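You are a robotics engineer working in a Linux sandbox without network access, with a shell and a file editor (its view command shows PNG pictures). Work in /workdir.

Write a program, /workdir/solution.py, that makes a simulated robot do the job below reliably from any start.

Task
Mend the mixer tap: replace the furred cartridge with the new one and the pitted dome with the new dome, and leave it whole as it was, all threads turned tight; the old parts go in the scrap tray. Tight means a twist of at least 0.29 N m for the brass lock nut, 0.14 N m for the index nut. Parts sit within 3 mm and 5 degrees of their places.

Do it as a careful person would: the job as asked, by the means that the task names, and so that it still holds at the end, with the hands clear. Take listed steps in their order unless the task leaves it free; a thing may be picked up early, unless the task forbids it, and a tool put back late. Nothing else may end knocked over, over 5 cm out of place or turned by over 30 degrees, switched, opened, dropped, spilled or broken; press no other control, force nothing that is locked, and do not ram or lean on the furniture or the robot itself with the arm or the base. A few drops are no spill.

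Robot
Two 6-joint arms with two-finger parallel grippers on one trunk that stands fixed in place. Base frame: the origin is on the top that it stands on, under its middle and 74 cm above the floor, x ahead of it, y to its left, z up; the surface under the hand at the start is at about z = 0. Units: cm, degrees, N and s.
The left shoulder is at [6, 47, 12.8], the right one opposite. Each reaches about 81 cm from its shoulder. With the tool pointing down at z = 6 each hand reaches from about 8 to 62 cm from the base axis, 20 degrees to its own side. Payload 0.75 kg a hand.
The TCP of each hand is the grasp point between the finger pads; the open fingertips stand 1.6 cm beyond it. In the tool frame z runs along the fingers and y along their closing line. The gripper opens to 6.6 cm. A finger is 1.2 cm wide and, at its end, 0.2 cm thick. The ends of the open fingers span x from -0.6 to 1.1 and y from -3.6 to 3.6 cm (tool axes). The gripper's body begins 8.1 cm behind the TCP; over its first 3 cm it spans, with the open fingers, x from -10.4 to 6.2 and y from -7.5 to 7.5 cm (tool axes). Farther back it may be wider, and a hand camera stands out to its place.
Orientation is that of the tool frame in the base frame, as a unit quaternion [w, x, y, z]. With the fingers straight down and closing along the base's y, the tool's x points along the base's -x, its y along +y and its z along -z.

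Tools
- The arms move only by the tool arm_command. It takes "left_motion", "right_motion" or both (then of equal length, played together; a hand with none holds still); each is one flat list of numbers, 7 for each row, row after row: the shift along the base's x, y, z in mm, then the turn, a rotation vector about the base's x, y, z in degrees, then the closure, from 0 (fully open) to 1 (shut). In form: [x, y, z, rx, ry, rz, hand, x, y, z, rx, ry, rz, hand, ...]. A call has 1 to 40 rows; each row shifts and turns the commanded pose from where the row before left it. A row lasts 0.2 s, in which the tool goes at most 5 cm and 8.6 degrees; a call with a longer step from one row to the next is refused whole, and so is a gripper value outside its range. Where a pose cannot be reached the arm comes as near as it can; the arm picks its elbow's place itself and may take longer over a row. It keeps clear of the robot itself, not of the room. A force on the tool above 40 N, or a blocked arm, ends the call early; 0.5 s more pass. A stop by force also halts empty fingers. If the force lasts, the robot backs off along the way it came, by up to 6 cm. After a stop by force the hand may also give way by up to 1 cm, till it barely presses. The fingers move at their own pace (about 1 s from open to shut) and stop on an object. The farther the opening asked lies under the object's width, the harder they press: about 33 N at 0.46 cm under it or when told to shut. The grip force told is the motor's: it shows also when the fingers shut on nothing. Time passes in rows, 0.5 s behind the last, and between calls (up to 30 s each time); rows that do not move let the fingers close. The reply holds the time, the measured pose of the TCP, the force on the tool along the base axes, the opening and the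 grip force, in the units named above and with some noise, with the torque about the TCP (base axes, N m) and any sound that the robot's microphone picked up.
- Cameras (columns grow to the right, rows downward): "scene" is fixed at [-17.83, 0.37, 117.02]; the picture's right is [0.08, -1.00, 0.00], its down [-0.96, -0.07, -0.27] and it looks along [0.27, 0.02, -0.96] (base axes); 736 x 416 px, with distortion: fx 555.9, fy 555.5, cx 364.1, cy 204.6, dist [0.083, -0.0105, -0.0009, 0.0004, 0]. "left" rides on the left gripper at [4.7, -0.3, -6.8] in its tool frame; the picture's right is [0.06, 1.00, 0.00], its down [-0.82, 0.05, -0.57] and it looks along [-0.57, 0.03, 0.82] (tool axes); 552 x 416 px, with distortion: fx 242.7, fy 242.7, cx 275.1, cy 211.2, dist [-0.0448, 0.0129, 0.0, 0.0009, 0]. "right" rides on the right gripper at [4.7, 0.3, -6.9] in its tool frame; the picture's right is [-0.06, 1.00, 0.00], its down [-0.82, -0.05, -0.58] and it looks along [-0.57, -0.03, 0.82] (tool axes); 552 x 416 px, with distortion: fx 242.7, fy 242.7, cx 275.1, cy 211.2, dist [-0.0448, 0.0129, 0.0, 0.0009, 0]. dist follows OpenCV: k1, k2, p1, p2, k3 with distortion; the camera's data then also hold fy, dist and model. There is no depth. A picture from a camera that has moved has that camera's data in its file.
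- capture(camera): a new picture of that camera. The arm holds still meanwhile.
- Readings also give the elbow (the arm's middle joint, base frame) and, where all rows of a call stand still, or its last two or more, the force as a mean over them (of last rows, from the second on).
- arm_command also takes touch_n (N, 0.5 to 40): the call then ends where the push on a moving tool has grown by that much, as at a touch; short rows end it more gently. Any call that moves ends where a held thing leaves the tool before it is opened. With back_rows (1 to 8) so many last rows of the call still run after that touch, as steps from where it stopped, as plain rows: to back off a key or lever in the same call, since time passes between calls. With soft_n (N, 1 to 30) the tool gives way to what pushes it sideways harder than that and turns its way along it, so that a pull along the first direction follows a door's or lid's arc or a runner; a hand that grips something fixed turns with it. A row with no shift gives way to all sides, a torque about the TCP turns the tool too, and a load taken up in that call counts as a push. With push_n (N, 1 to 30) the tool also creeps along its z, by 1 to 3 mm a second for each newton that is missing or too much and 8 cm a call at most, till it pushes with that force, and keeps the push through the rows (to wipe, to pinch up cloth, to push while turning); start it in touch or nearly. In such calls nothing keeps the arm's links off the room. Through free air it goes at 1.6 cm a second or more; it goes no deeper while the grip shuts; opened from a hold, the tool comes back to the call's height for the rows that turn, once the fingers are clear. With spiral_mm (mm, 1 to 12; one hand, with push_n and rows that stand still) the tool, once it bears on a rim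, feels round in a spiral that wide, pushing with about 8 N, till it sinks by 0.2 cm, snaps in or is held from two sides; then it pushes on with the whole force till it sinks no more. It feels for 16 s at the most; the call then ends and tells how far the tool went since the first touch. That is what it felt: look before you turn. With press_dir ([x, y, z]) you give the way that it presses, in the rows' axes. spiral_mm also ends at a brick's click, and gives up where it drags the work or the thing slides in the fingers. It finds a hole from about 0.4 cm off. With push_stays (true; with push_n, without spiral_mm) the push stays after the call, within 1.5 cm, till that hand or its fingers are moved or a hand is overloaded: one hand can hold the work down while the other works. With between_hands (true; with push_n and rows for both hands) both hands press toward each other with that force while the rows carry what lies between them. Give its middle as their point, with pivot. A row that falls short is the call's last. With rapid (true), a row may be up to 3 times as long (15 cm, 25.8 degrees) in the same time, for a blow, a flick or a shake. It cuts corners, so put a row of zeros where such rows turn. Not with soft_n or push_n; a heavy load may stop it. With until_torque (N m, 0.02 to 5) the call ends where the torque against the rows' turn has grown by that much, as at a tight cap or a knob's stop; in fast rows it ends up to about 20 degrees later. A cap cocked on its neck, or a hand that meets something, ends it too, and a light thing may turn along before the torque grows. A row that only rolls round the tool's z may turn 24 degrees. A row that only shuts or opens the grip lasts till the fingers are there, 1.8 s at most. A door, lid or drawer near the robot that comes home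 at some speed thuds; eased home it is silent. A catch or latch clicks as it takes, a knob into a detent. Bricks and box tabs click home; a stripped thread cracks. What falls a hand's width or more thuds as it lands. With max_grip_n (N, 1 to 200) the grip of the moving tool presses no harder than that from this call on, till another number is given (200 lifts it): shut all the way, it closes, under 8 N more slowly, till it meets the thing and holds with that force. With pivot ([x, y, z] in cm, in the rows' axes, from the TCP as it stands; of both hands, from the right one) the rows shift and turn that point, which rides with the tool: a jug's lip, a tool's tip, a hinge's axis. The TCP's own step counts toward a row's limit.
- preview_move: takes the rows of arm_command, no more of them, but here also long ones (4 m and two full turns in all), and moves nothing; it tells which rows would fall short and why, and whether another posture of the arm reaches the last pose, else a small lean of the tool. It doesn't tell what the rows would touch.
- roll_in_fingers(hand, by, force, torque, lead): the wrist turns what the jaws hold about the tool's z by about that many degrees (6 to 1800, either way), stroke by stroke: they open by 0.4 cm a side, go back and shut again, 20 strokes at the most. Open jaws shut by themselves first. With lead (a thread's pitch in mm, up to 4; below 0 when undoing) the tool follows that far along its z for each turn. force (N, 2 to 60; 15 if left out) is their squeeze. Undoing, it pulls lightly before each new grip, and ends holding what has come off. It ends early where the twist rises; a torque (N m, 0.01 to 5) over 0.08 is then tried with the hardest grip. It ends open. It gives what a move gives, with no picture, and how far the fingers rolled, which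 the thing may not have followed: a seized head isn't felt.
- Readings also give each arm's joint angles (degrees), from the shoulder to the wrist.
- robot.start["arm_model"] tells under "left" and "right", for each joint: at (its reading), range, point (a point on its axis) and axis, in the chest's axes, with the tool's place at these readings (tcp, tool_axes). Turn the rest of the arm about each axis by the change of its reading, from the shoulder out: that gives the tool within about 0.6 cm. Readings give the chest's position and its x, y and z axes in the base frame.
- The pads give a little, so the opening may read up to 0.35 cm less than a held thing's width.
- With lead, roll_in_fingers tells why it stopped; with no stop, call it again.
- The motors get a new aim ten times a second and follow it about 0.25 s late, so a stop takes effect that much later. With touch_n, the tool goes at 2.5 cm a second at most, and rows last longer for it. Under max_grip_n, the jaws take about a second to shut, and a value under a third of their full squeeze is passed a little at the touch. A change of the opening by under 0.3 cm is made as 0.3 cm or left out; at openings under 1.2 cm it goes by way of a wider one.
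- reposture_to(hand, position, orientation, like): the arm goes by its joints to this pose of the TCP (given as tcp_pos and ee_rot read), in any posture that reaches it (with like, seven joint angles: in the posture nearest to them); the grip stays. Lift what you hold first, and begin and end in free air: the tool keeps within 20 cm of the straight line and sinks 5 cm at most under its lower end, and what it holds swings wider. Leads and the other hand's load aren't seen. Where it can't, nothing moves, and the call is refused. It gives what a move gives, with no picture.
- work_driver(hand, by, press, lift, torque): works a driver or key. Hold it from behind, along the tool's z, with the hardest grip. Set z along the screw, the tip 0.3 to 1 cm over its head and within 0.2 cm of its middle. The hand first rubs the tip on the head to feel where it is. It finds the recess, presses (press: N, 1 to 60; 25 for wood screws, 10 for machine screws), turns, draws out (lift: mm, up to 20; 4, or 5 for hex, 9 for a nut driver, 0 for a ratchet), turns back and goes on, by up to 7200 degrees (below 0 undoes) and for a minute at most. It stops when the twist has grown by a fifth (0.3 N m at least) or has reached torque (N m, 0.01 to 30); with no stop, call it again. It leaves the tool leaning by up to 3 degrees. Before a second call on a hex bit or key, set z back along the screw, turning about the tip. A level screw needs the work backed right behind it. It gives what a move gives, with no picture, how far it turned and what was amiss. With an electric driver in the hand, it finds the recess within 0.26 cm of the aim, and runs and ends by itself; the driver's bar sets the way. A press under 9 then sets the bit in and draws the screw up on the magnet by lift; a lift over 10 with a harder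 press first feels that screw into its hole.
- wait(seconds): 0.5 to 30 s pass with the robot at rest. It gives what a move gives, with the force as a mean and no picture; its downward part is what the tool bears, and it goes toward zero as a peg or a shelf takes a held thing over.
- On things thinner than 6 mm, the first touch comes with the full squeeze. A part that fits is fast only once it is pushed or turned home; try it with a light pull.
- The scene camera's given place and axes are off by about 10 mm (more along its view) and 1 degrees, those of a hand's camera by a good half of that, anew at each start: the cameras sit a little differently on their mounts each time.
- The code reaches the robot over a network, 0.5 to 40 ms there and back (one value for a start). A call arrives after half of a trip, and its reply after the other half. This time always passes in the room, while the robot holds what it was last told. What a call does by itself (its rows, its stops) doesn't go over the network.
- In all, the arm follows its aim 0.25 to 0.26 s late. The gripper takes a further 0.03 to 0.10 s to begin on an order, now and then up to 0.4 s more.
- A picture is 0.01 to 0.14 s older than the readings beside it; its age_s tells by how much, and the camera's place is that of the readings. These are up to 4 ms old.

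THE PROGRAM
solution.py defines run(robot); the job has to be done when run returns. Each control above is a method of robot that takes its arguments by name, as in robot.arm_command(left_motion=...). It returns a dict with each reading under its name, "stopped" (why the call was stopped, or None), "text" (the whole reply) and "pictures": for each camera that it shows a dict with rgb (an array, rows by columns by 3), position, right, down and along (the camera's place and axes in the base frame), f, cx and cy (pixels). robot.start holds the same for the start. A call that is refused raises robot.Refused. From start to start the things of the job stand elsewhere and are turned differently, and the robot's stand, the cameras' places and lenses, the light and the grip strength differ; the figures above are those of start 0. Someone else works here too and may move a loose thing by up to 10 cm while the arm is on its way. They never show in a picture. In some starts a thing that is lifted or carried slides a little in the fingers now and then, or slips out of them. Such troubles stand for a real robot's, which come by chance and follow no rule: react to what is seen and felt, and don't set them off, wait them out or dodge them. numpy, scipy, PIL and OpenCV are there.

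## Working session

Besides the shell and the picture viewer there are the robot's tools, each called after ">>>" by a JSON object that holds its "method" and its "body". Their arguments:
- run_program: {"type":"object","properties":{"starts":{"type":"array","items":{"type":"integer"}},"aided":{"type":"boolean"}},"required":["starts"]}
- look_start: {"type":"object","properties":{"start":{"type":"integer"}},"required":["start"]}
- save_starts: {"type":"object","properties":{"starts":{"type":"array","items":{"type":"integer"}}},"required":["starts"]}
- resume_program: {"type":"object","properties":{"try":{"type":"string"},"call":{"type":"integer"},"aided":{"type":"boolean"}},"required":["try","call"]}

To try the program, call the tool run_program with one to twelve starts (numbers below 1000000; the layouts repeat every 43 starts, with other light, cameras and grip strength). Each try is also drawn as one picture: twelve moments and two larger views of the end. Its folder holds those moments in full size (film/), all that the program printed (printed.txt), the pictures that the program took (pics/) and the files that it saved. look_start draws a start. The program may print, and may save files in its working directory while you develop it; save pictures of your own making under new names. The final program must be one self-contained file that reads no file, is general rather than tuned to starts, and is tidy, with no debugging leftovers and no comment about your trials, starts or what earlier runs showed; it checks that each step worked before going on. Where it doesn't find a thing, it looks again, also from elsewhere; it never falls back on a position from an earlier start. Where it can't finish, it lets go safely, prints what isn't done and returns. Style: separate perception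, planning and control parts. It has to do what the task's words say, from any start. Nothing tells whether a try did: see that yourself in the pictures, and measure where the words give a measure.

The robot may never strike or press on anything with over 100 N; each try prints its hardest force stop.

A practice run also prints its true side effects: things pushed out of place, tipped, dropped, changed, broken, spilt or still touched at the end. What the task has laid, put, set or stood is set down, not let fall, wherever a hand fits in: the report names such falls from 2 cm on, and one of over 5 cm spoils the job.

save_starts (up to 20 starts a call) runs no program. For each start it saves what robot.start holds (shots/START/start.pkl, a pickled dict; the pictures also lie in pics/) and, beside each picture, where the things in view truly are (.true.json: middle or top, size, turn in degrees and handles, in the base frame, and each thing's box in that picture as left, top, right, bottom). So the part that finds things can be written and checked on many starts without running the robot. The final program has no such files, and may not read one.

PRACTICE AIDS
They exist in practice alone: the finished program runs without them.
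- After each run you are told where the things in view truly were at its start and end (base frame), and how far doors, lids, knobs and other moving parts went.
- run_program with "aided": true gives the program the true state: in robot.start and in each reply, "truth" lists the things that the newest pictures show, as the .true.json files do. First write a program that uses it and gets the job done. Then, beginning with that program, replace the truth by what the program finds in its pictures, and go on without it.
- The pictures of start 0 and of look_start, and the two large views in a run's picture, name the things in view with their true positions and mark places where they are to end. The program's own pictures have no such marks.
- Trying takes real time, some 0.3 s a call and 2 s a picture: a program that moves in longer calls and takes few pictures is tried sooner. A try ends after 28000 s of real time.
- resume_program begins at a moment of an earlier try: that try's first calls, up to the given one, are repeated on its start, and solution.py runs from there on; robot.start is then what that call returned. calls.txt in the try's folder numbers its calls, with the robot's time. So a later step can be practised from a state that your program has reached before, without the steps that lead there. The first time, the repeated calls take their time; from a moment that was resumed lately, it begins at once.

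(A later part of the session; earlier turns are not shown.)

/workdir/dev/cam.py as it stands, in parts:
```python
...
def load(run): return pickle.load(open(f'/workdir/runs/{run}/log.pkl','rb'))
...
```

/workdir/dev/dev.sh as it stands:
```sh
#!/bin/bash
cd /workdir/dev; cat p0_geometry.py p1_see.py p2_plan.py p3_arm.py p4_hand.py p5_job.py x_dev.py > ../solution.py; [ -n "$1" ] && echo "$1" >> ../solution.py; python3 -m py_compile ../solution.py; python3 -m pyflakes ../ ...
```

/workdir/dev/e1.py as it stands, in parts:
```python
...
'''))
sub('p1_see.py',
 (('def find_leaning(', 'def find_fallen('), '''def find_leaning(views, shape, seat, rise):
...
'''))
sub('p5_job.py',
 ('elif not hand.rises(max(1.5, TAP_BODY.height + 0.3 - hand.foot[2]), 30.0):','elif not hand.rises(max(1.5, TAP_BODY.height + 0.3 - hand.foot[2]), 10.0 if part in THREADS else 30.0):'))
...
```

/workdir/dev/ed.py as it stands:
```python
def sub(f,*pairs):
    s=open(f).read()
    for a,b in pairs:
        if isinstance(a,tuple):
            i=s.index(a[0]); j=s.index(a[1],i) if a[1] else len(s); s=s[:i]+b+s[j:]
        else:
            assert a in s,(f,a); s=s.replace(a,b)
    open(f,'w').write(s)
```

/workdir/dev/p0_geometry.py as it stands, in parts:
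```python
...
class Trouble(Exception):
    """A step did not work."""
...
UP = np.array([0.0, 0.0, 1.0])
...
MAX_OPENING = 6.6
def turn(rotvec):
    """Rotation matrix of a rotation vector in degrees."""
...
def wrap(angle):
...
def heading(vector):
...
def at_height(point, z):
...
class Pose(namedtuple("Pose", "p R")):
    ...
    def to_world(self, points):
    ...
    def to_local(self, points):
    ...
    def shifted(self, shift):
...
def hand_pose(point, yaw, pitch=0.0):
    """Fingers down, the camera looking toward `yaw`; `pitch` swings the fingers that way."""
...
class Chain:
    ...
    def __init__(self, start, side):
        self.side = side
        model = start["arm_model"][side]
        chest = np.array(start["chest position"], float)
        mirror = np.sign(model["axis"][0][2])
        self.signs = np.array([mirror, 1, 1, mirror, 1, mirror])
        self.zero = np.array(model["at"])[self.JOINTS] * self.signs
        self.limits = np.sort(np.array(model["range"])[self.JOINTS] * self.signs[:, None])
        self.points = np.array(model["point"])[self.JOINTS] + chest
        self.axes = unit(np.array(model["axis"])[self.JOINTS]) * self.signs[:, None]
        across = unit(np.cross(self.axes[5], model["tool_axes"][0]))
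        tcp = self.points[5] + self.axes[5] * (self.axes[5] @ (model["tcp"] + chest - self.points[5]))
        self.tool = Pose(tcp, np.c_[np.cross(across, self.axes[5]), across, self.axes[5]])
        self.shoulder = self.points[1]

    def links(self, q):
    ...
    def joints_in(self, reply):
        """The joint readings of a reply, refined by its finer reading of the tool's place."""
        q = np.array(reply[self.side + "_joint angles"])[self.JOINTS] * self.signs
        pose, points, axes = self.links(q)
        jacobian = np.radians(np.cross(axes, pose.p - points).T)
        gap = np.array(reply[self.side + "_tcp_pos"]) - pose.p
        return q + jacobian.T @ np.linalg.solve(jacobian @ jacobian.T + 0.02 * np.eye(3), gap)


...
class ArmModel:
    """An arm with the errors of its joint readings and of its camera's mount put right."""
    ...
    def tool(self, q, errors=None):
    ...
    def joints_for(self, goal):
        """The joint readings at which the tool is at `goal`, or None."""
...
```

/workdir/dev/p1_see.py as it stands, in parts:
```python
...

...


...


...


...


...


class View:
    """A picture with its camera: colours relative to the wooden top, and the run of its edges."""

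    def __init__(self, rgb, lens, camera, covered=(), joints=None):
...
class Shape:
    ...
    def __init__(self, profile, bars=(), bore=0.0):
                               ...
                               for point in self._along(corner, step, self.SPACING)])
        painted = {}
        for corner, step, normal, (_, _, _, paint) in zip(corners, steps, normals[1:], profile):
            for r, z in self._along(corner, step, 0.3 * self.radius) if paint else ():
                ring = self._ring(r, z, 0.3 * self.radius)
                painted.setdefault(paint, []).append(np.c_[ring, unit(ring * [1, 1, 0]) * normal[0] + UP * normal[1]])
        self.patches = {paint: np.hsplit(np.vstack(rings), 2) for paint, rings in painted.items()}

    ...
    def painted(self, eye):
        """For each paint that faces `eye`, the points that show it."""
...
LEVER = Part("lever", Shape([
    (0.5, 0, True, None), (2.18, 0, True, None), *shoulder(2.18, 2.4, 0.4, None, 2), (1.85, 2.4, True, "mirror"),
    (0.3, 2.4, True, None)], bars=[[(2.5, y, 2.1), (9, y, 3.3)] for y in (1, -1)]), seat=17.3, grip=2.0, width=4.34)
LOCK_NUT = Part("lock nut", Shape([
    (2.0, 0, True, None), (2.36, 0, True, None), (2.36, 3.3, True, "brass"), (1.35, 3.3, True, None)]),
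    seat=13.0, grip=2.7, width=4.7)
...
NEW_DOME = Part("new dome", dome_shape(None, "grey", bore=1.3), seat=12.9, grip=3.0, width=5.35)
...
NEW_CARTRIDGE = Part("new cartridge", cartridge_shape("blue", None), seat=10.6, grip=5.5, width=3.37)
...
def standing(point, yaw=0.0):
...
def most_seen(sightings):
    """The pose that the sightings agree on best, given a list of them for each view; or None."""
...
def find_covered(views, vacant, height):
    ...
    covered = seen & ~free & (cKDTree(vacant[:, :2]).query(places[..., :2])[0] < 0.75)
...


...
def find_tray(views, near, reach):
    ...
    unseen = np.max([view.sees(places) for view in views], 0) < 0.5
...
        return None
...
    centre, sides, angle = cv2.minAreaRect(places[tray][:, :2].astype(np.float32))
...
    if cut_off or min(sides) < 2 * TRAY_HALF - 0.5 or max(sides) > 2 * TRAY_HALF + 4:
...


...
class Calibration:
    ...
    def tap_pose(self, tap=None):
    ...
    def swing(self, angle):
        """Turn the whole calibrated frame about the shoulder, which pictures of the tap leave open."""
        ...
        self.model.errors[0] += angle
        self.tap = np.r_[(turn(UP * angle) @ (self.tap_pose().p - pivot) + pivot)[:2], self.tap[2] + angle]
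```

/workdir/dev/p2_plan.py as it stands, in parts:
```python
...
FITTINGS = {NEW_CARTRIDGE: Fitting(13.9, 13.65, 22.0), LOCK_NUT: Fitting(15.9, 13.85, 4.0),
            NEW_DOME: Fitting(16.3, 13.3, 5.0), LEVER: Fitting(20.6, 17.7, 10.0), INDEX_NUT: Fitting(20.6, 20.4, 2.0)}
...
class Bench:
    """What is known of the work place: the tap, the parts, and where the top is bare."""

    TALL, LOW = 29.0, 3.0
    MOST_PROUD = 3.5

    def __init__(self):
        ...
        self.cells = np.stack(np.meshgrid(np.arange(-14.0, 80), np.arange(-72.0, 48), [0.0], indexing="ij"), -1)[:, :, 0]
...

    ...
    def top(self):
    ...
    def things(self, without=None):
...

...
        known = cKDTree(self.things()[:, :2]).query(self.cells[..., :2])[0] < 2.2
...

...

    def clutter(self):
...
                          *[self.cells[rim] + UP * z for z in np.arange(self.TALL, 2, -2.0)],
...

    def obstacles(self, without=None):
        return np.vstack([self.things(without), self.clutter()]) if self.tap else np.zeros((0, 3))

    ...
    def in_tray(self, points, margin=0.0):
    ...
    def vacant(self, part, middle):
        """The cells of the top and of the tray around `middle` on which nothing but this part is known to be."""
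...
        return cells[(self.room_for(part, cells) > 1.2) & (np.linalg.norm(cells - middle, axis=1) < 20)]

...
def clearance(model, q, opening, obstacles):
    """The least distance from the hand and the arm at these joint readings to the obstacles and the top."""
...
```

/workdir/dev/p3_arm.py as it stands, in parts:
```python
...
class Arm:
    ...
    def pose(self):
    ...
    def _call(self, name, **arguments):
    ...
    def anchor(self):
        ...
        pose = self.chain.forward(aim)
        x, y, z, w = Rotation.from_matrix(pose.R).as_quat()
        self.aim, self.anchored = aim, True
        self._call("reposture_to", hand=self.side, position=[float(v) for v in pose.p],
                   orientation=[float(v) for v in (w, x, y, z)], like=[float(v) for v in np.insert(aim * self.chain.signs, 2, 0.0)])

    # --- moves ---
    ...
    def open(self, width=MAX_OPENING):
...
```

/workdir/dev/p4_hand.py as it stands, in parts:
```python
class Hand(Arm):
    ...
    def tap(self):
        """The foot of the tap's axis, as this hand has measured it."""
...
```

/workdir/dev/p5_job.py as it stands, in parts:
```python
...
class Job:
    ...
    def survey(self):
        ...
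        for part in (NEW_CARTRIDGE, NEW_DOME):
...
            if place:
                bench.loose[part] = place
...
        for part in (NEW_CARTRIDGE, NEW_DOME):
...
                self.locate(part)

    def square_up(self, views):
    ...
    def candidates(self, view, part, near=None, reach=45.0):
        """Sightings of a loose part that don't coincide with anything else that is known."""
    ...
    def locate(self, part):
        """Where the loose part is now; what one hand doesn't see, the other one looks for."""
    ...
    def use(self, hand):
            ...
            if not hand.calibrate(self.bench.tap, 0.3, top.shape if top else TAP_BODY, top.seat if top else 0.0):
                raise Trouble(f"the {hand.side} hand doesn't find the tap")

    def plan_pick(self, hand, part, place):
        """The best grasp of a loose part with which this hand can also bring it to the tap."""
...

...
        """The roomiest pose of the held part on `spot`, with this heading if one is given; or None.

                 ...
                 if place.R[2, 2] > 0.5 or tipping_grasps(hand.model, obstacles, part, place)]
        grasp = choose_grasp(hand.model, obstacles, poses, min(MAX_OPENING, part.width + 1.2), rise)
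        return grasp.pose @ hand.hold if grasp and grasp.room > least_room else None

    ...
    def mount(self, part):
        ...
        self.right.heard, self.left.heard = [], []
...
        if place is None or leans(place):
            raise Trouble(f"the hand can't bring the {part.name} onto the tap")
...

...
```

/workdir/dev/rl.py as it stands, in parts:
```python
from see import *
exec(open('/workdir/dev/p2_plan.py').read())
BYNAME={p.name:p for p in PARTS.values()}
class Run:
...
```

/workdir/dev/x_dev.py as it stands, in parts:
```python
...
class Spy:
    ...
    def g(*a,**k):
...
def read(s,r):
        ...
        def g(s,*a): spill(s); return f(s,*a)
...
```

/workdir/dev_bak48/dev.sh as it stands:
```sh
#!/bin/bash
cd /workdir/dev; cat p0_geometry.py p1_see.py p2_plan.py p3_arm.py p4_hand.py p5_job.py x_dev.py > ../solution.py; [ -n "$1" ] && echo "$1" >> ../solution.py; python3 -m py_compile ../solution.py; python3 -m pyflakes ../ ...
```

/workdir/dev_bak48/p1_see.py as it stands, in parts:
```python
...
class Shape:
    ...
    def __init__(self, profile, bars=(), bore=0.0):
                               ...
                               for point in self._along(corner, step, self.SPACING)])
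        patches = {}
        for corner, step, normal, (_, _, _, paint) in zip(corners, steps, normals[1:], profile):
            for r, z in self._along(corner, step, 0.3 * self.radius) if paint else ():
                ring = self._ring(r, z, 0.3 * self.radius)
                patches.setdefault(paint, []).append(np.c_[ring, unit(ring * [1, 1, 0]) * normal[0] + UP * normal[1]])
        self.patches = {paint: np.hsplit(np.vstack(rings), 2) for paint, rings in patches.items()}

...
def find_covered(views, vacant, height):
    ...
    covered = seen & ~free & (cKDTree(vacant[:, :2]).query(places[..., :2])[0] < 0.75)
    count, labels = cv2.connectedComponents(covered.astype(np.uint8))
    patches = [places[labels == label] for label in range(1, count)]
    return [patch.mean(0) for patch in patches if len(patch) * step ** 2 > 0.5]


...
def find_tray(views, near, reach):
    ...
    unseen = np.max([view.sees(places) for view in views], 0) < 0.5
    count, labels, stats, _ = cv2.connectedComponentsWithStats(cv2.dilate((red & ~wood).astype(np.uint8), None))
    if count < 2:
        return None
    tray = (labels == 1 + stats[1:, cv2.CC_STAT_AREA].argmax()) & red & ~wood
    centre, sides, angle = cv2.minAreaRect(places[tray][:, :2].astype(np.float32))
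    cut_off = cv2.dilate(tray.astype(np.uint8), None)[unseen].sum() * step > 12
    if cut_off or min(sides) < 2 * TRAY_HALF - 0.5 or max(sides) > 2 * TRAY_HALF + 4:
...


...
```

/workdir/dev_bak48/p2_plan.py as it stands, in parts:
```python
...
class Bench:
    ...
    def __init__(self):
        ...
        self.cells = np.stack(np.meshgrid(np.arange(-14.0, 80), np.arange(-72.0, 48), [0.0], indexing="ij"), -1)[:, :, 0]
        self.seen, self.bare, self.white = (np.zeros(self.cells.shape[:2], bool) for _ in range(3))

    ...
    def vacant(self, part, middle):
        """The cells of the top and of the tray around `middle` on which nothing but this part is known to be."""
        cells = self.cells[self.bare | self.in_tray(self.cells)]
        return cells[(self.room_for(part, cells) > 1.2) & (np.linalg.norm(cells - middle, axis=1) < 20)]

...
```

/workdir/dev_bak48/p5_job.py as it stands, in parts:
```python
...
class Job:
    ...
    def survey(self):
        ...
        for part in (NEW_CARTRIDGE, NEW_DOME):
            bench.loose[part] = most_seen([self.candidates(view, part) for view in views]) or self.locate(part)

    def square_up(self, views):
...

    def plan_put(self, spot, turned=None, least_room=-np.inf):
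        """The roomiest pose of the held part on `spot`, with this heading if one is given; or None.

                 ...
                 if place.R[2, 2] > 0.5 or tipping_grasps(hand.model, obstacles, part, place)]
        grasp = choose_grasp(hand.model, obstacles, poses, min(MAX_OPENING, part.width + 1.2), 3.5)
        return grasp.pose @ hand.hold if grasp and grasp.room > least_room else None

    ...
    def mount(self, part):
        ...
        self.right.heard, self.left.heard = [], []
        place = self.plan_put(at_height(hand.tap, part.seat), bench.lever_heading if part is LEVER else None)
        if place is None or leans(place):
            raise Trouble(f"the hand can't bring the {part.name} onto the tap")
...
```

View /workdir/dev/view/b.png

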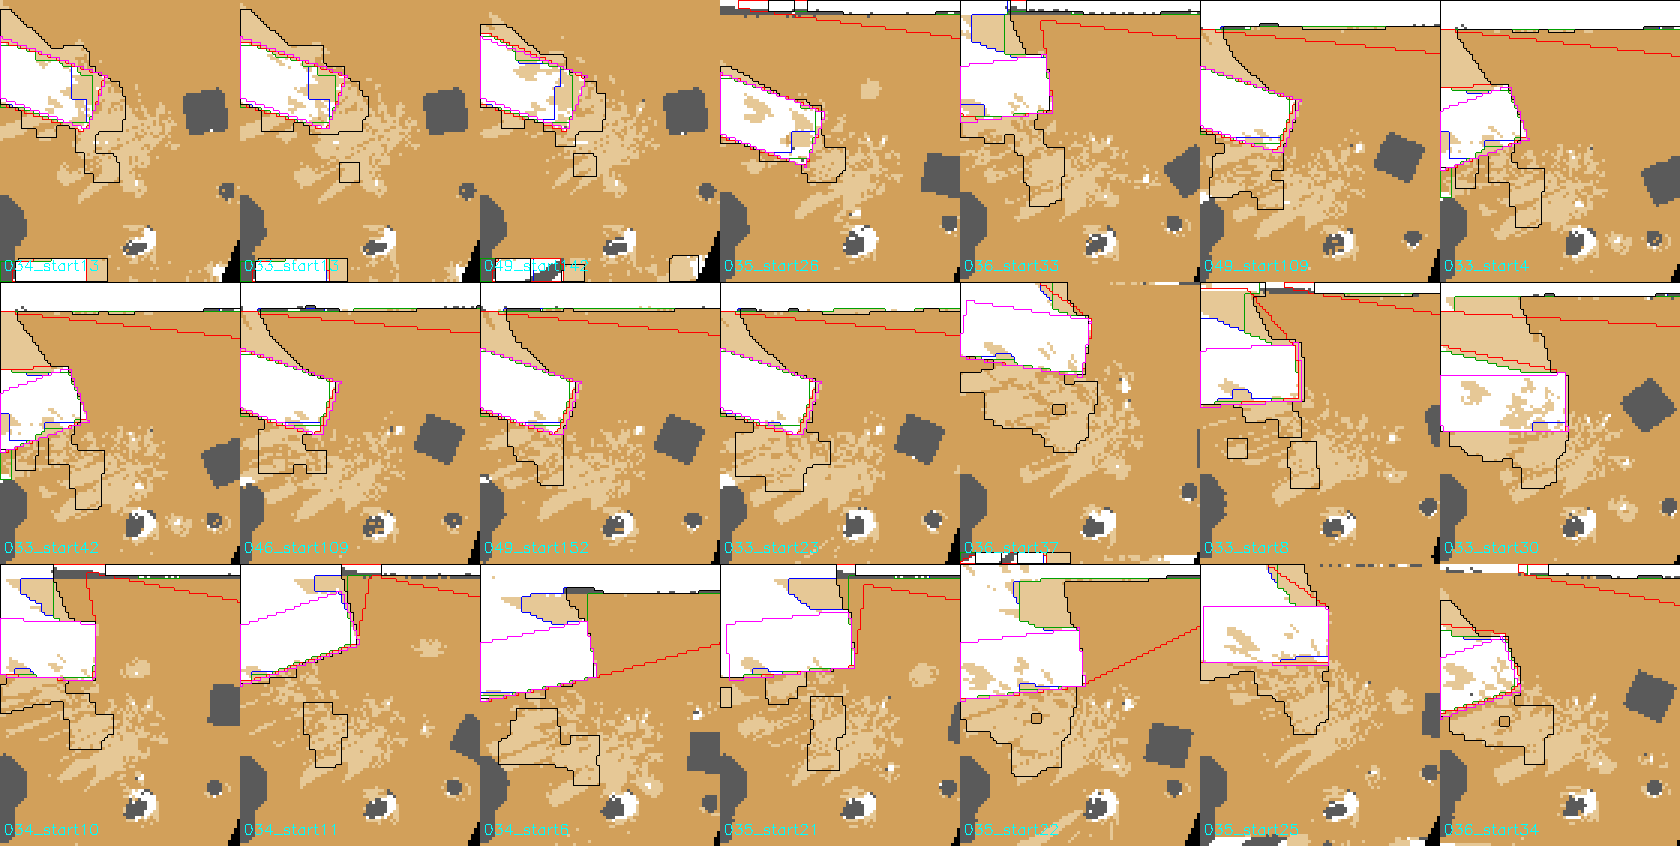

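```bash
cd /workdir/dev && cat > e2.py <<'EOF'
from ed import sub
sub('p2_plan.py',
 ('self.seen, self.bare, self.white = (np.zeros(self.cells.shape[:2], bool) for _ in range(3))',
  'self.seen, self.bare, self.white, self.tall = (np.zeros(self.cells.shape[:2], bool) for _ in range(4))'),
 (('    def clutter(self', '    def obstacles(self'), '''    def covered(self):
        """The cells that are covered by anything but the known things."""
        known = cKDTree(self.things()[:, :2]).query(self.cells[..., :2])[0] < 2.2
        return self.seen & ~self.bare & ~known & ~self.in_tray(self.cells)

    def mark_tall(self):
        """Large white things count as tall. They may be hollow, with the top showing under them, so each
        one short of the back wall is given a convex outline that takes in the white specks near it."""
        white = self.covered() & self.white
        tall = opened(closed(white, 5), 7)
        for patch in patches(tall & (self.cells[..., 0] < 62)):
            tall |= convex(patch | (white & grown(patch, 21) & (self.cells[..., 0] < 62)))
        self.tall = grown(tall, 3)

    def clutter(self):
        """Points on whatever else covers the top."""
        rim = self.tall & grown(~self.tall, 3)
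        return np.vstack([self.cells[opened(self.covered(), 2)] + UP * self.LOW,
                          *[self.cells[rim] + UP * z for z in np.arange(self.TALL, 2, -2.0)],
                          self.cells[::2, ::2][self.tall[::2, ::2]] + UP * self.TALL])

'''),
 ('cells = self.cells[self.bare | self.in_tray(self.cells)]','cells = self.cells[(self.bare | self.in_tray(self.cells)) & ~self.tall]'),
)
sub('p1_see.py',
 ('''class View:
''','''def grown(mask, size):
    return cv2.dilate(mask.astype(np.uint8), np.ones((size, size), np.uint8)) > 0


def opened(mask, size):
    return cv2.morphologyEx(mask.astype(np.uint8), cv2.MORPH_OPEN, np.ones((size, size), np.uint8)) > 0


def closed(mask, size):
    return ~opened(~mask, size)


def convex(mask):
    hull = cv2.convexHull(cv2.findNonZero(mask.astype(np.uint8)))
    return cv2.fillConvexPoly(np.zeros(mask.shape, np.uint8), hull, 1) > 0


def patches(mask):
    """The connected parts of a mask."""
    count, labels = cv2.connectedComponents(mask.astype(np.uint8))
    return [labels == label for label in range(1, count)]


class View:
'''),
 ('''        patches = {}
''','''        painted = {}
'''),
 ('patches.setdefault(paint','painted.setdefault(paint'),
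 ('for paint, rings in patches.items()}','for paint, rings in painted.items()}'),
 ('''    count, labels = cv2.connectedComponents(covered.astype(np.uint8))
    patches = [places[labels == label] for label in range(1, count)]
    return [patch.mean(0) for patch in patches if len(patch) * step ** 2 > 0.5]
''','''    return [places[patch].mean(0) for patch in patches(covered) if patch.sum() * step ** 2 > 0.5]
'''),
 ('''    count, labels, stats, _ = cv2.connectedComponentsWithStats(cv2.dilate((red & ~wood).astype(np.uint8), None))
    if count < 2:
        return None
    tray = (labels == 1 + stats[1:, cv2.CC_STAT_AREA].argmax()) & red & ~wood
''','''    red &= ~wood
    if not red.any():
        return None
    tray = max(patches(grown(red, 3)), key=np.sum) & red
'''),
 ('cut_off = cv2.dilate(tray.astype(np.uint8), None)[unseen].sum() * step > 12','cut_off = grown(tray, 3)[unseen].sum() * step > 12'),
)
sub('p5_job.py',
 ('''            bench.loose[part] = most_seen([self.candidates(view, part) for view in views]) or self.locate(part)
''','''            place = most_seen([self.candidates(view, part) for view in views])
            if place:
                bench.loose[part] = place
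        bench.mark_tall()
        for part in (NEW_CARTRIDGE, NEW_DOME):
            if part not in bench.loose:
                self.locate(part)
'''),
 ('def plan_put(self, spot, turned=None, least_room=-np.inf):','def plan_put(self, spot, turned=None, least_room=-np.inf, rise=3.5):'),
 ('min(MAX_OPENING, part.width + 1.2), 3.5)','min(MAX_OPENING, part.width + 1.2), rise)'),
 ('''        place = self.plan_put(at_height(hand.tap, part.seat), bench.lever_heading if part is LEVER else None)
''','''        place = self.plan_put(at_height(hand.tap, part.seat), bench.lever_heading if part is LEVER else None,
                              rise=FITTINGS[part].entry + 0.2 - part.seat)
'''),
)
EOF
python3 e2.py && cat > t_tall3.py <<'EOF'
from rl import *
import pickle,sys
exec(open('p3_arm.py').read()); exec(open('p4_hand.py').read()); exec(open('p5_job.py').read())
D=pickle.load(open('tall.pkl','rb')); res=[]
class H: pass
for tag,d in D.items():
    T=d['T']; t=T['tap leaflet']; R=Run(tag)
    b=Bench(); b.seen,b.bare,b.white=(d[k].any(0) for k in 'SBW'); b.tap=standing(d['tap']); b.lever_heading=120; cells=b.cells
    off=d['tap']-at_height(T['index nut']['centre'],0)
    b.loose={p:standing(at_height(T[p.name]['centre'],0)+off) for p in(NEW_DOME,NEW_CARTRIDGE) if p.name in T}
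    b.mark_tall(); m=b.tall.astype(np.uint8)
    P=standing(at_height(t['centre'],0)+off,t['yaw']); L=P.to_local(cells); inside=(abs(L[...,0])<21)&(abs(L[...,1])<9.65)&(cells[...,0]<60)
    gap=np.linalg.norm(np.maximum(abs(L[...,:2])-[21,9.65],0),axis=2)
    zone=(cells[...,0]<P.p[0])&(cells[...,1]>-30)&(cells[...,0]>12)&(cells[...,1]<35)
    res.append((cv2.distanceTransform(1-m,cv2.DIST_L2,5)[inside].max(),gap[(m>0)&zone].max(initial=0)))
    j=Job.__new__(Job); j.bench=b; out=[]
    for s in('right','left'):
        h=H(); h.model=R.model if s=='right' else ArmModel(R.start,s); h.chain=h.model.chain; setattr(j,s,h)
    for p,mt in((NEW_CARTRIDGE,[]),(NEW_DOME,[NEW_CARTRIDGE,LOCK_NUT])):
        if p not in b.loose: continue
        b.mounted=mt; g=j.plan_pick(j.right,p,b.loose[p]); out.append('%.1f'%g.room if g else None)
        if g is None or g.room<1: g=j.plan_pick(j.left,p,b.loose[p]); out.append('L%.1f'%g.room if g else None)
        b.loose.pop(p)
    if res[-1][0]>1.1 or res[-1][1]>3.2 or len(out)>2 or min(map(float,out))<1.3: print(tag,np.round(res[-1],1),out)
v=np.array(res); print('short',np.percentile(v[:,0],[50,90,100]).round(1),'excess',np.percentile(v[:,1],[50,90,100]).round(1))
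EOF
time python3 t_tall3.py
```

```text
033_start13 [0.  2.4] ['-0.7', 'L0.6', '3.2']
033_start23 [1.  2.2] ['2.5', '-1.4', 'L2.3']
033_start4 [0.  1.2] ['0.8', 'L0.8', '2.6']
033_start42 [0.  1.2] ['0.8', 'L0.8', '2.6']
034_start13 [0.  2.7] ['-0.7', 'L0.6', '3.2']
035_start17 [0.  0.6] ['5.3', '1.2']
046_start103 [0.  0.7] ['5.3', '1.2']
046_start109 [1.  2.1] ['2.5', '-1.4', 'L2.3']
049_start109 [1.  1.5] ['2.5', '-1.4', 'L2.3']
049_start130 [0.  0.9] ['0.6', 'L2.3', '3.0']
049_start142 [0.  2.7] ['-0.7', 'L0.6', '3.2']
049_start146 [0.  0.7] ['5.3', '1.2']
049_start152 [1.  1.8] ['2.5', '-1.4', 'L2.3']
short [0. 1. 1.] excess [1.3 2.1 2.7]
real	0m53.021s
user	0m51.519s
sys	0m0.378s
```

```bash
cd /workdir/runs && grep -H "plan_pick.*new cartridge" 033_start4/log.txt 033_start13/log.txt 034_start13/log.txt 049_start142/log.txt 033_start42/log.txt 049_start130/log.txt | cut -c1-200; grep -v "   find [0-9]\|close 30" 049_start142/log.txt | cut -c1-190 | sed -n '/install new cartridge/,/install lock nut/p'
```

```text
033_start4/log.txt: 539   plan_pick right new cartridge [ 51.11 -23.49  -0.08]/-0 -> [ 51.11 -23.49   5.42]/y30/t0 room 8.1
033_start13/log.txt: 535   plan_pick right new cartridge [31.56 12.11 -0.09]/-0 -> [31.56 12.11  5.41]/y75/t30 room -0.5
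033_start13/log.txt: 535   plan_pick left new cartridge [31.56 12.11 -0.09]/-0 -> [31.56 12.11  5.41]/y-60/t30 room 1.8
033_start13/log.txt: 581   plan_pick left new cartridge [32.54 10.93 -0.01]/0 -> [32.54 10.93  5.49]/y-75/t30 room 1.4
033_start13/log.txt: 987   plan_pick right new cartridge [21.78 18.97 -0.11]/0 -> [21.78 18.97  5.39]/y90/t40 room 2.7
034_start13/log.txt: 498   plan_pick right new cartridge [31.51 12.22 -0.12]/-0 -> [31.51 12.22  5.38]/y75/t30 room -0.5
034_start13/log.txt: 498   plan_pick left new cartridge [31.51 12.22 -0.12]/-0 -> [31.51 12.22  5.38]/y-90/t10 room 2.4
034_start13/log.txt: 547   plan_pick left new cartridge [32.42 10.99 -0.01]/0 -> [32.42 10.99  5.49]/y-120/t10 room 2.7
034_start13/log.txt: 598   plan_pick right new cartridge [21.84 18.84 -0.11]/0 -> [21.84 18.84  5.39]/y90/t40 room 2.6
049_start142/log.txt: 486   plan_pick right new cartridge [31.6  12.2  -0.15]/0 -> [31.6  12.2   5.35]/y75/t30 room -0.5
049_start142/log.txt: 486   plan_pick left new cartridge [31.6  12.2  -0.15]/0 -> [31.6  12.2   5.35]/y-90/t20 room 3.0
049_start142/log.txt: 532   plan_pick left new cartridge [32.52 10.9  -0.04]/0 -> [32.52 10.9   5.46]/y-105/t20 room 2.5
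049_start142/log.txt: 717   plan_pick right new cartridge [28.9  20.12 -0.07]/0 -> None
049_start142/log.txt: 717   plan_pick left new cartridge [28.9  20.12 -0.07]/0 -> [28.9  20.12  5.43]/y-45/t20 room 8.2
033_start42/log.txt: 508   plan_pick right new cartridge [11.74  0.81 -0.06]/0 -> [11.74  0.81  5.44]/y15/t10 room 0.6
033_start42/log.txt: 508   plan_pick left new cartridge [11.74  0.81 -0.06]/0 -> [11.74  0.81  5.44]/y15/t10 room 0.6
049_start130/log.txt: 489   plan_pick right new cartridge [30.79 12.46 -0.13]/0 -> [30.79 12.46  5.37]/y60/t30 room 0.6
049_start130/log.txt: 489   plan_pick left new cartridge [30.79 12.46 -0.13]/0 -> [30.79 12.46  5.37]/y-75/t0 room 2.7
049_start130/log.txt: 535   plan_pick left new cartridge [30.58 12.26 -0.06]/0 -> [30.58 12.26  5.44]/y-75/t0 room 2.6
 481 > install new cartridge
 481  > pick new cartridge
 481   > stand_up new cartridge
 481    > locate new cartridge
 481     > seek_standing new cartridge [31.57 12.18 -0.06]/0
 486   plan_pick right new cartridge [31.6  12.2  -0.15]/0 -> [31.6  12.2   5.35]/y75/t30 room -0.5
 486   plan_pick left new cartridge [31.6  12.2  -0.15]/0 -> [31.6  12.2   5.35]/y-90/t20 room 3.0
 486   USE left
 493   fit_fingers . 6.60 -> 0.97
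 493   > calibrate [34.08 -3.82  0.  ]/2 0.30 shape 0.00
 509    fit_tap [., ., .] shape 0.00 -> None [1, 1, 1, 1] q 3 [ 0.7   0.04 -1.24 -0.59  0.72 -2.66 -0.27 -0.19  0.85 -0.21  0.22  0.2 ] [34.15 -4.    1.51]
 509    fit_tap [., ., .] shape 0.00 -> None [3, 3, 3, 2] q 11 [-0.18  0.48 -0.83  0.74 -0.72 -2.86 -0.25 -0.19  0.87 -0.4   0.19  0.19] [34.33 -4.52 -0.05]
 509    fit_tap [., ., .] shape 0.00 -> None [3, 3, 3, 2] q 11 [-0.33  0.47 -0.71  0.88 -0.96 -2.86 -0.25 -0.19  0.87 -0.4   0.19  0.19] [34.35 -4.63 -0.15]
 529    fit_tap [., ., .] shape 0.00 1.50 9 -> None [3, 3, 3, 2, 4, 2, 2, 3, 4, 3] q 26 [-0.7   0.21 -0.38  1.21 -1.56 -2.69 -0.26 -0.19  0.87 -0.33  0.25  0.21] [34.4  -4.99 -0.59]
 529    fit_tap [., ., .] shape 0.00 0.80 3 -> None [3, 3, 3, 2, 4, 2, 2, 3, 4, 3] q 28 [-0.82  0.19 -0.24  1.31 -1.8  -2.65 -0.26 -0.19  0.86 -0.34  0.25  0.21] [34.42 -5.09 -0.72]
 529   > stand_up new cartridge
 529    > locate new cartridge
 529     > seek_standing new cartridge [31.6  12.2  -0.15]/0
 532   plan_pick left new cartridge [32.52 10.9  -0.04]/0 -> [32.52 10.9   5.46]/y-105/t20 room 2.5
 532   > grip new cartridge [32.52 10.9  -0.04]/0 [32.52 10.9   5.46]/y-105/t20
 537    measure new cartridge [32.52 10.9  -0.04]/0 3.00 -> [32.43 10.89 -0.02]/0 TRUE [32.  10.9  0. ] tilt 0 err [ 0.01  0.08 -0.02]
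 546    slide [32.43 10.89  5.48]/y-105/t20 4.00 -> -0.05 p [32.39 11.09  5.42] F [ 1.9 -0.8  0. ]
 558   inspect -> True new cartridge hold [1.79 0.01 5.11] pitch 19.9 s0.67 TRUE [31.9 11.1  3.8] tilt 1 err [ 0.02  0.08 -0.03]
 558  > mount new cartridge
 558   plan_put [34.42 -5.09 10.6 ] None -> [34.42 -5.09 10.6 ]/30
 558   > lower_onto_tap .
 559    TEXT arm_command ['stopped in row 6 (left hand): the held thing left the tool; the commanded pose is now the measured one']
 559    !! TROUBLE in lower_onto_tap the part left the fingers p [32.36 11.12 17.91] w 0.0
 559  > free_hand
 562  > pick new cartridge
 562   USE right
 565   > stand_up new cartridge
 565    > locate new cartridge
 565     > seek_fallen new cartridge [32.35 11.11  0.  ]/0
 569      find_covered [63] []
 572      find_covered [64] []
 575      find_covered [65] []
 579      find_covered [66] []
 589      find_covered [67, 68, 69] [(15.9, 2.9), (33.0, 7.5), (30.7, 6.9), (28.4, 10.6)]
 618      find_fallen [73, 74, 75] [15.89  2.94  0.  ] [15.3   1.93  9.85]/y-180/t0 s0.10 all ['0.00', '0.04', '0.10'] mid [15.3   1.93  4.85] [([25.1, 12.9, 1.8], 90)] 5s NO
 618      > seek_standing new cartridge [32.35 11.11  0.  ]/0
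 648     USE left
 650     > seek_fallen new cartridge [32.35 11.11  0.  ]/0
 660      find_covered [84, 85, 86] [(26.8, 12.6), (45.1, 17.7)]
 674      find_fallen [87, 88, 89] [26.79 12.57  0.  ] [30.46 11.63  1.69]/side165 s0.64 all ['0.00', '0.64', '0.08'] mid [25.63 12.92  1.69] [([25.1, 12.9, 1.8], 90)] 5s OK
 674    > tip_up new cartridge [30.46 11.63  1.69]/side165
 674     fallen_grasp 2 [25.53 12.95  2.53]/y-15/t50
 674     > grip new cartridge [30.46 11.63  1.69]/side165 [25.53 12.95  2.53]/y-15/t50
 684      slide [25.53 12.95  2.53]/y-15/t50 4.00 -> -0.02 p [25.53 12.84  2.51] F [-1.8  3.9  1.5]
 690     inspect -> True new cartridge hold [-2.63 -0.04  4.24] pitch -39.5 s0.66 TRUE [25.1 13.2  3.2] tilt 90 err [ 4.73 -1.24  2.25]
 690     > park
 690      plan_put [29. 20.  0.] None -> [29. 20.  0.]/-120
 695      spot_is_bare 91 True
 695      > set_down [29. 20.  0.]/-120
 699       inspect -> True new cartridge hold [-2.88 -0.16  3.99] pitch -43.9 s0.66 TRUE [28.4 19.9  3.2] tilt 0 err [ 0.43 -0.18  0.15]
 707       slide [29.59 19.63  3.88]/y-30/t44 3.00 -> 1.24 p [29.62 19.53  5.12] F [-0.4  0.2  6.2]
 712       measure new cartridge [29.04 19.88  0.  ]/-120 2.00 -> [28.83 20.06  0.05]/-120 TRUE [28.3 20.1  0. ] tilt 0 err [0.11 0.06 0.05]
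 712    > locate new cartridge
 712     > seek_standing new cartridge [28.83 20.06  0.  ]/-120
 717   plan_pick right new cartridge [28.9  20.12 -0.07]/0 -> None
 717   plan_pick left new cartridge [28.9  20.12 -0.07]/0 -> [28.9  20.12  5.43]/y-45/t20 room 8.2
 717   > grip new cartridge [28.9  20.12 -0.07]/0 [28.9  20.12  5.43]/y-45/t20
 722    measure new cartridge [28.9  20.12 -0.07]/0 3.00 -> [28.83 20.06 -0.03]/0 TRUE [28.3 20.1  0. ] tilt 0 err [ 0.11  0.05 -0.03]
 727    slide [28.83 20.06  5.47]/y-45/t20 4.00 -> -0.02 p [28.87 20.17  5.45] F [-0.8 -0.9  2.5]
 733   inspect -> True new cartridge hold [1.79 0.05 5.08] pitch 19.5 s0.77 TRUE [28.2 20.   4.1] tilt 0 err [0.19 0.05 0.  ]
 733  > mount new cartridge
 733   plan_put [34.42 -5.09 10.6 ] None -> [34.42 -5.09 10.6 ]/-30
 733   > lower_onto_tap .
 738    inspect -> True new cartridge hold [1.8  0.05 5.08] pitch 19.6 s0.75 TRUE [34. -5. 15.] tilt 1 err [-0.13  0.   -0.01]
 747    slide [34.42 -5.09 18.49]/y-75/t20 6.00 -> 0.35 p [34.36 -5.03 18.84] F [ 2.4 -4.2 11.2]
 750    slide [34.42 -5.09 15.49]/y-75/t20 8.00 -> 3.36 p [34.38 -5.03 18.85] F [ 3.7 -6.9 12.5]
 752   > sits new cartridge
 765    find_leaning [98, 99, 100] [34.39 -5.04 13.44]/122 s0.74 tilt 0 dir 33 mid [34.39 -5.04 18.44] [([34.0, -4.9, 18.5], 0)]
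 765    see_on_tap new cartridge -> [34.39 -5.04 13.44]/122 s0.66 TRUE [34.  -4.9 13.5] tilt 0 err [-0.03 -0.05 -0.06]
 765   USE right
 768   > push_home new cartridge
 810    TEXT arm_command ['stopped in row 2 (right hand): the force on the tool passed its limit at 40 N (the readings are from after the stop); the commanded pose is now the measured one']
 810    slide [34.08 -3.82 16.8 ]/y57/t0 28.00 -> 0.56 p [34.08 -3.85 17.36] F [2.7 5.1 4.6]
 812   > sits new cartridge
 816    see_on_tap new cartridge -> [34.02 -3.85 10.59]/122 s0.75 TRUE [34.  -5.  10.6] tilt 0 err [-0.06 -0.02 -0.01]
 816 > install lock nut
```

```bash
cd /workdir/dev && cat > e3.py <<'EOF'
from ed import sub
sub('p2_plan.py',
 ('''        tall = opened(closed(white, 5), 7)
        for patch in patches(tall & (self.cells[..., 0] < 62)):
            tall |= convex(patch | (white & grown(patch, 21) & (self.cells[..., 0] < 62)))
        self.tall = grown(tall, 3)
''','''        self.tall, near = opened(closed(white, 5), 7), self.cells[..., 0] < 62
        for patch in patches(self.tall & near):
            self.tall |= convex(patch | (white & near & grown(patch, 21)))
'''))
sub('p0_geometry.py',
 ('''        self.shoulder = self.points[1]
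''','''        self.shifted = np.zeros(3)

    @property
    def shoulder(self):
        return self.points[1]

    def shift(self, by):
        """Have the arm stand elsewhere than the robot's own readings take it to."""
        self.points, self.tool, self.shifted = self.points + by, self.tool.shifted(by), self.shifted + by
'''),
 ('gap = np.array(reply[self.side + "_tcp_pos"]) - pose.p','gap = reply[self.side + "_tcp_pos"] + self.shifted - pose.p'))
sub('p1_see.py',
 ('''        self.tap = np.r_[(turn(UP * angle) @ (self.tap_pose().p - pivot) + pivot)[:2], self.tap[2] + angle]
''','''        self.tap = np.r_[(turn(UP * angle) @ (self.tap_pose().p - pivot) + pivot)[:2], self.tap[2] + angle]

    def agree_with(self, tap):
        """Turn and shift the whole calibrated frame so that the tap has this pose in it."""
        self.swing(wrap(heading(tap.R[:, 0]) - self.tap[2]))
        self.model.chain.shift(tap.p - self.tap_pose().p)
        self.tap[:2] = tap.p[:2]
'''))
sub('p3_arm.py',
 ('''        self._call("reposture_to", hand=self.side, position=[float(v) for v in pose.p],
                   orientation=[float(v) for v in (w, x, y, z)], like=[float(v) for v in np.insert(aim * self.chain.signs, 2, 0.0)])
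''','''        self._call("reposture_to", hand=self.side, position=(pose.p - self.chain.shifted).tolist(),
                   orientation=[w, x, y, z], like=np.insert(aim * self.chain.signs, 2, 0.0).tolist())
'''),
 ('Rotation.from_matrix(pose.R).as_quat()','Rotation.from_matrix(pose.R).as_quat().tolist()'))
sub('p5_job.py',
 ('''                raise Trouble(f"the {hand.side} hand doesn't find the tap")
''','''                raise Trouble(f"the {hand.side} hand doesn't find the tap")
            hand.calibration.agree_with(self.bench.tap)
'''))
EOF
python3 e3.py && python3 t_tall3.py && ./dev.sh && grep -n "self.calibrated\|bench.note" p4_hand.py p5_job.py
```

```text
033_start1 [1.4 0.4] ['5.3', '1.4']
033_start13 [1.  1.1] ['-0.7', 'L0.6', '3.2']
033_start19 [1.4 0.4] ['5.3', '1.4']
033_start23 [2. 1.] ['2.5', '-1.4', 'L2.3']
033_start4 [1.4 0. ] ['0.8', 'L0.8', '2.6']
033_start42 [1.4 0. ] ['0.8', 'L0.8', '2.6']
033_start8 [1.4 0. ] ['2.6', '3.0']
034_start11 [2. 0.] ['2.8', '8.8']
034_start13 [1.  1.4] ['-0.7', 'L0.6', '3.2']
034_start5 [1.4 0. ] ['2.4', '3.0']
035_start17 [1.4 0. ] ['5.3', '1.2']
036_start33 [2.2 0.2] ['2.9', '1.9']
036_start34 [2.2 0. ] ['4.1', '2.7']
036_start35 [1.4 0. ] ['5.0', '3.3']
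036_start38 [1.4 0.3] ['2.8', '2.6']
046_start103 [1.4 0. ] ['5.3', '1.2']
046_start105 [1.4 0.5] ['5.4', '1.4']
046_start109 [2.  0.9] ['2.5', '-1.4', 'L2.3']
049_start105 [1.4 0.5] ['5.3', '1.4']
049_start109 [2.2 0.6] ['2.5', '-1.4', 'L2.3']
049_start130 [1. 0.] ['0.6', 'L2.6', '3.0']
049_start142 [1.4 1.4] ['-0.7', 'L0.6', '3.2']
049_start146 [1.4 0. ] ['5.3', '1.2']
049_start148 [1.4 0.4] ['5.3', '1.4']
049_start152 [2.2 0.6] ['2.5', '-1.4', 'L2.3']
short [1.  2.  2.2] excess [0.2 0.9 1.9]
p4_hand.py:14:        self.calibrated = False
p4_hand.py:30:        if self.calibrated and past_load and view.camera.p[2] > 20:
p4_hand.py:31:            self.bench.note(view)
p4_hand.py:123:        self.calibrated = fit.quality() >= 14
p4_hand.py:124:        return views if self.calibrated else None
p5_job.py:60:            bench.note(view)
```

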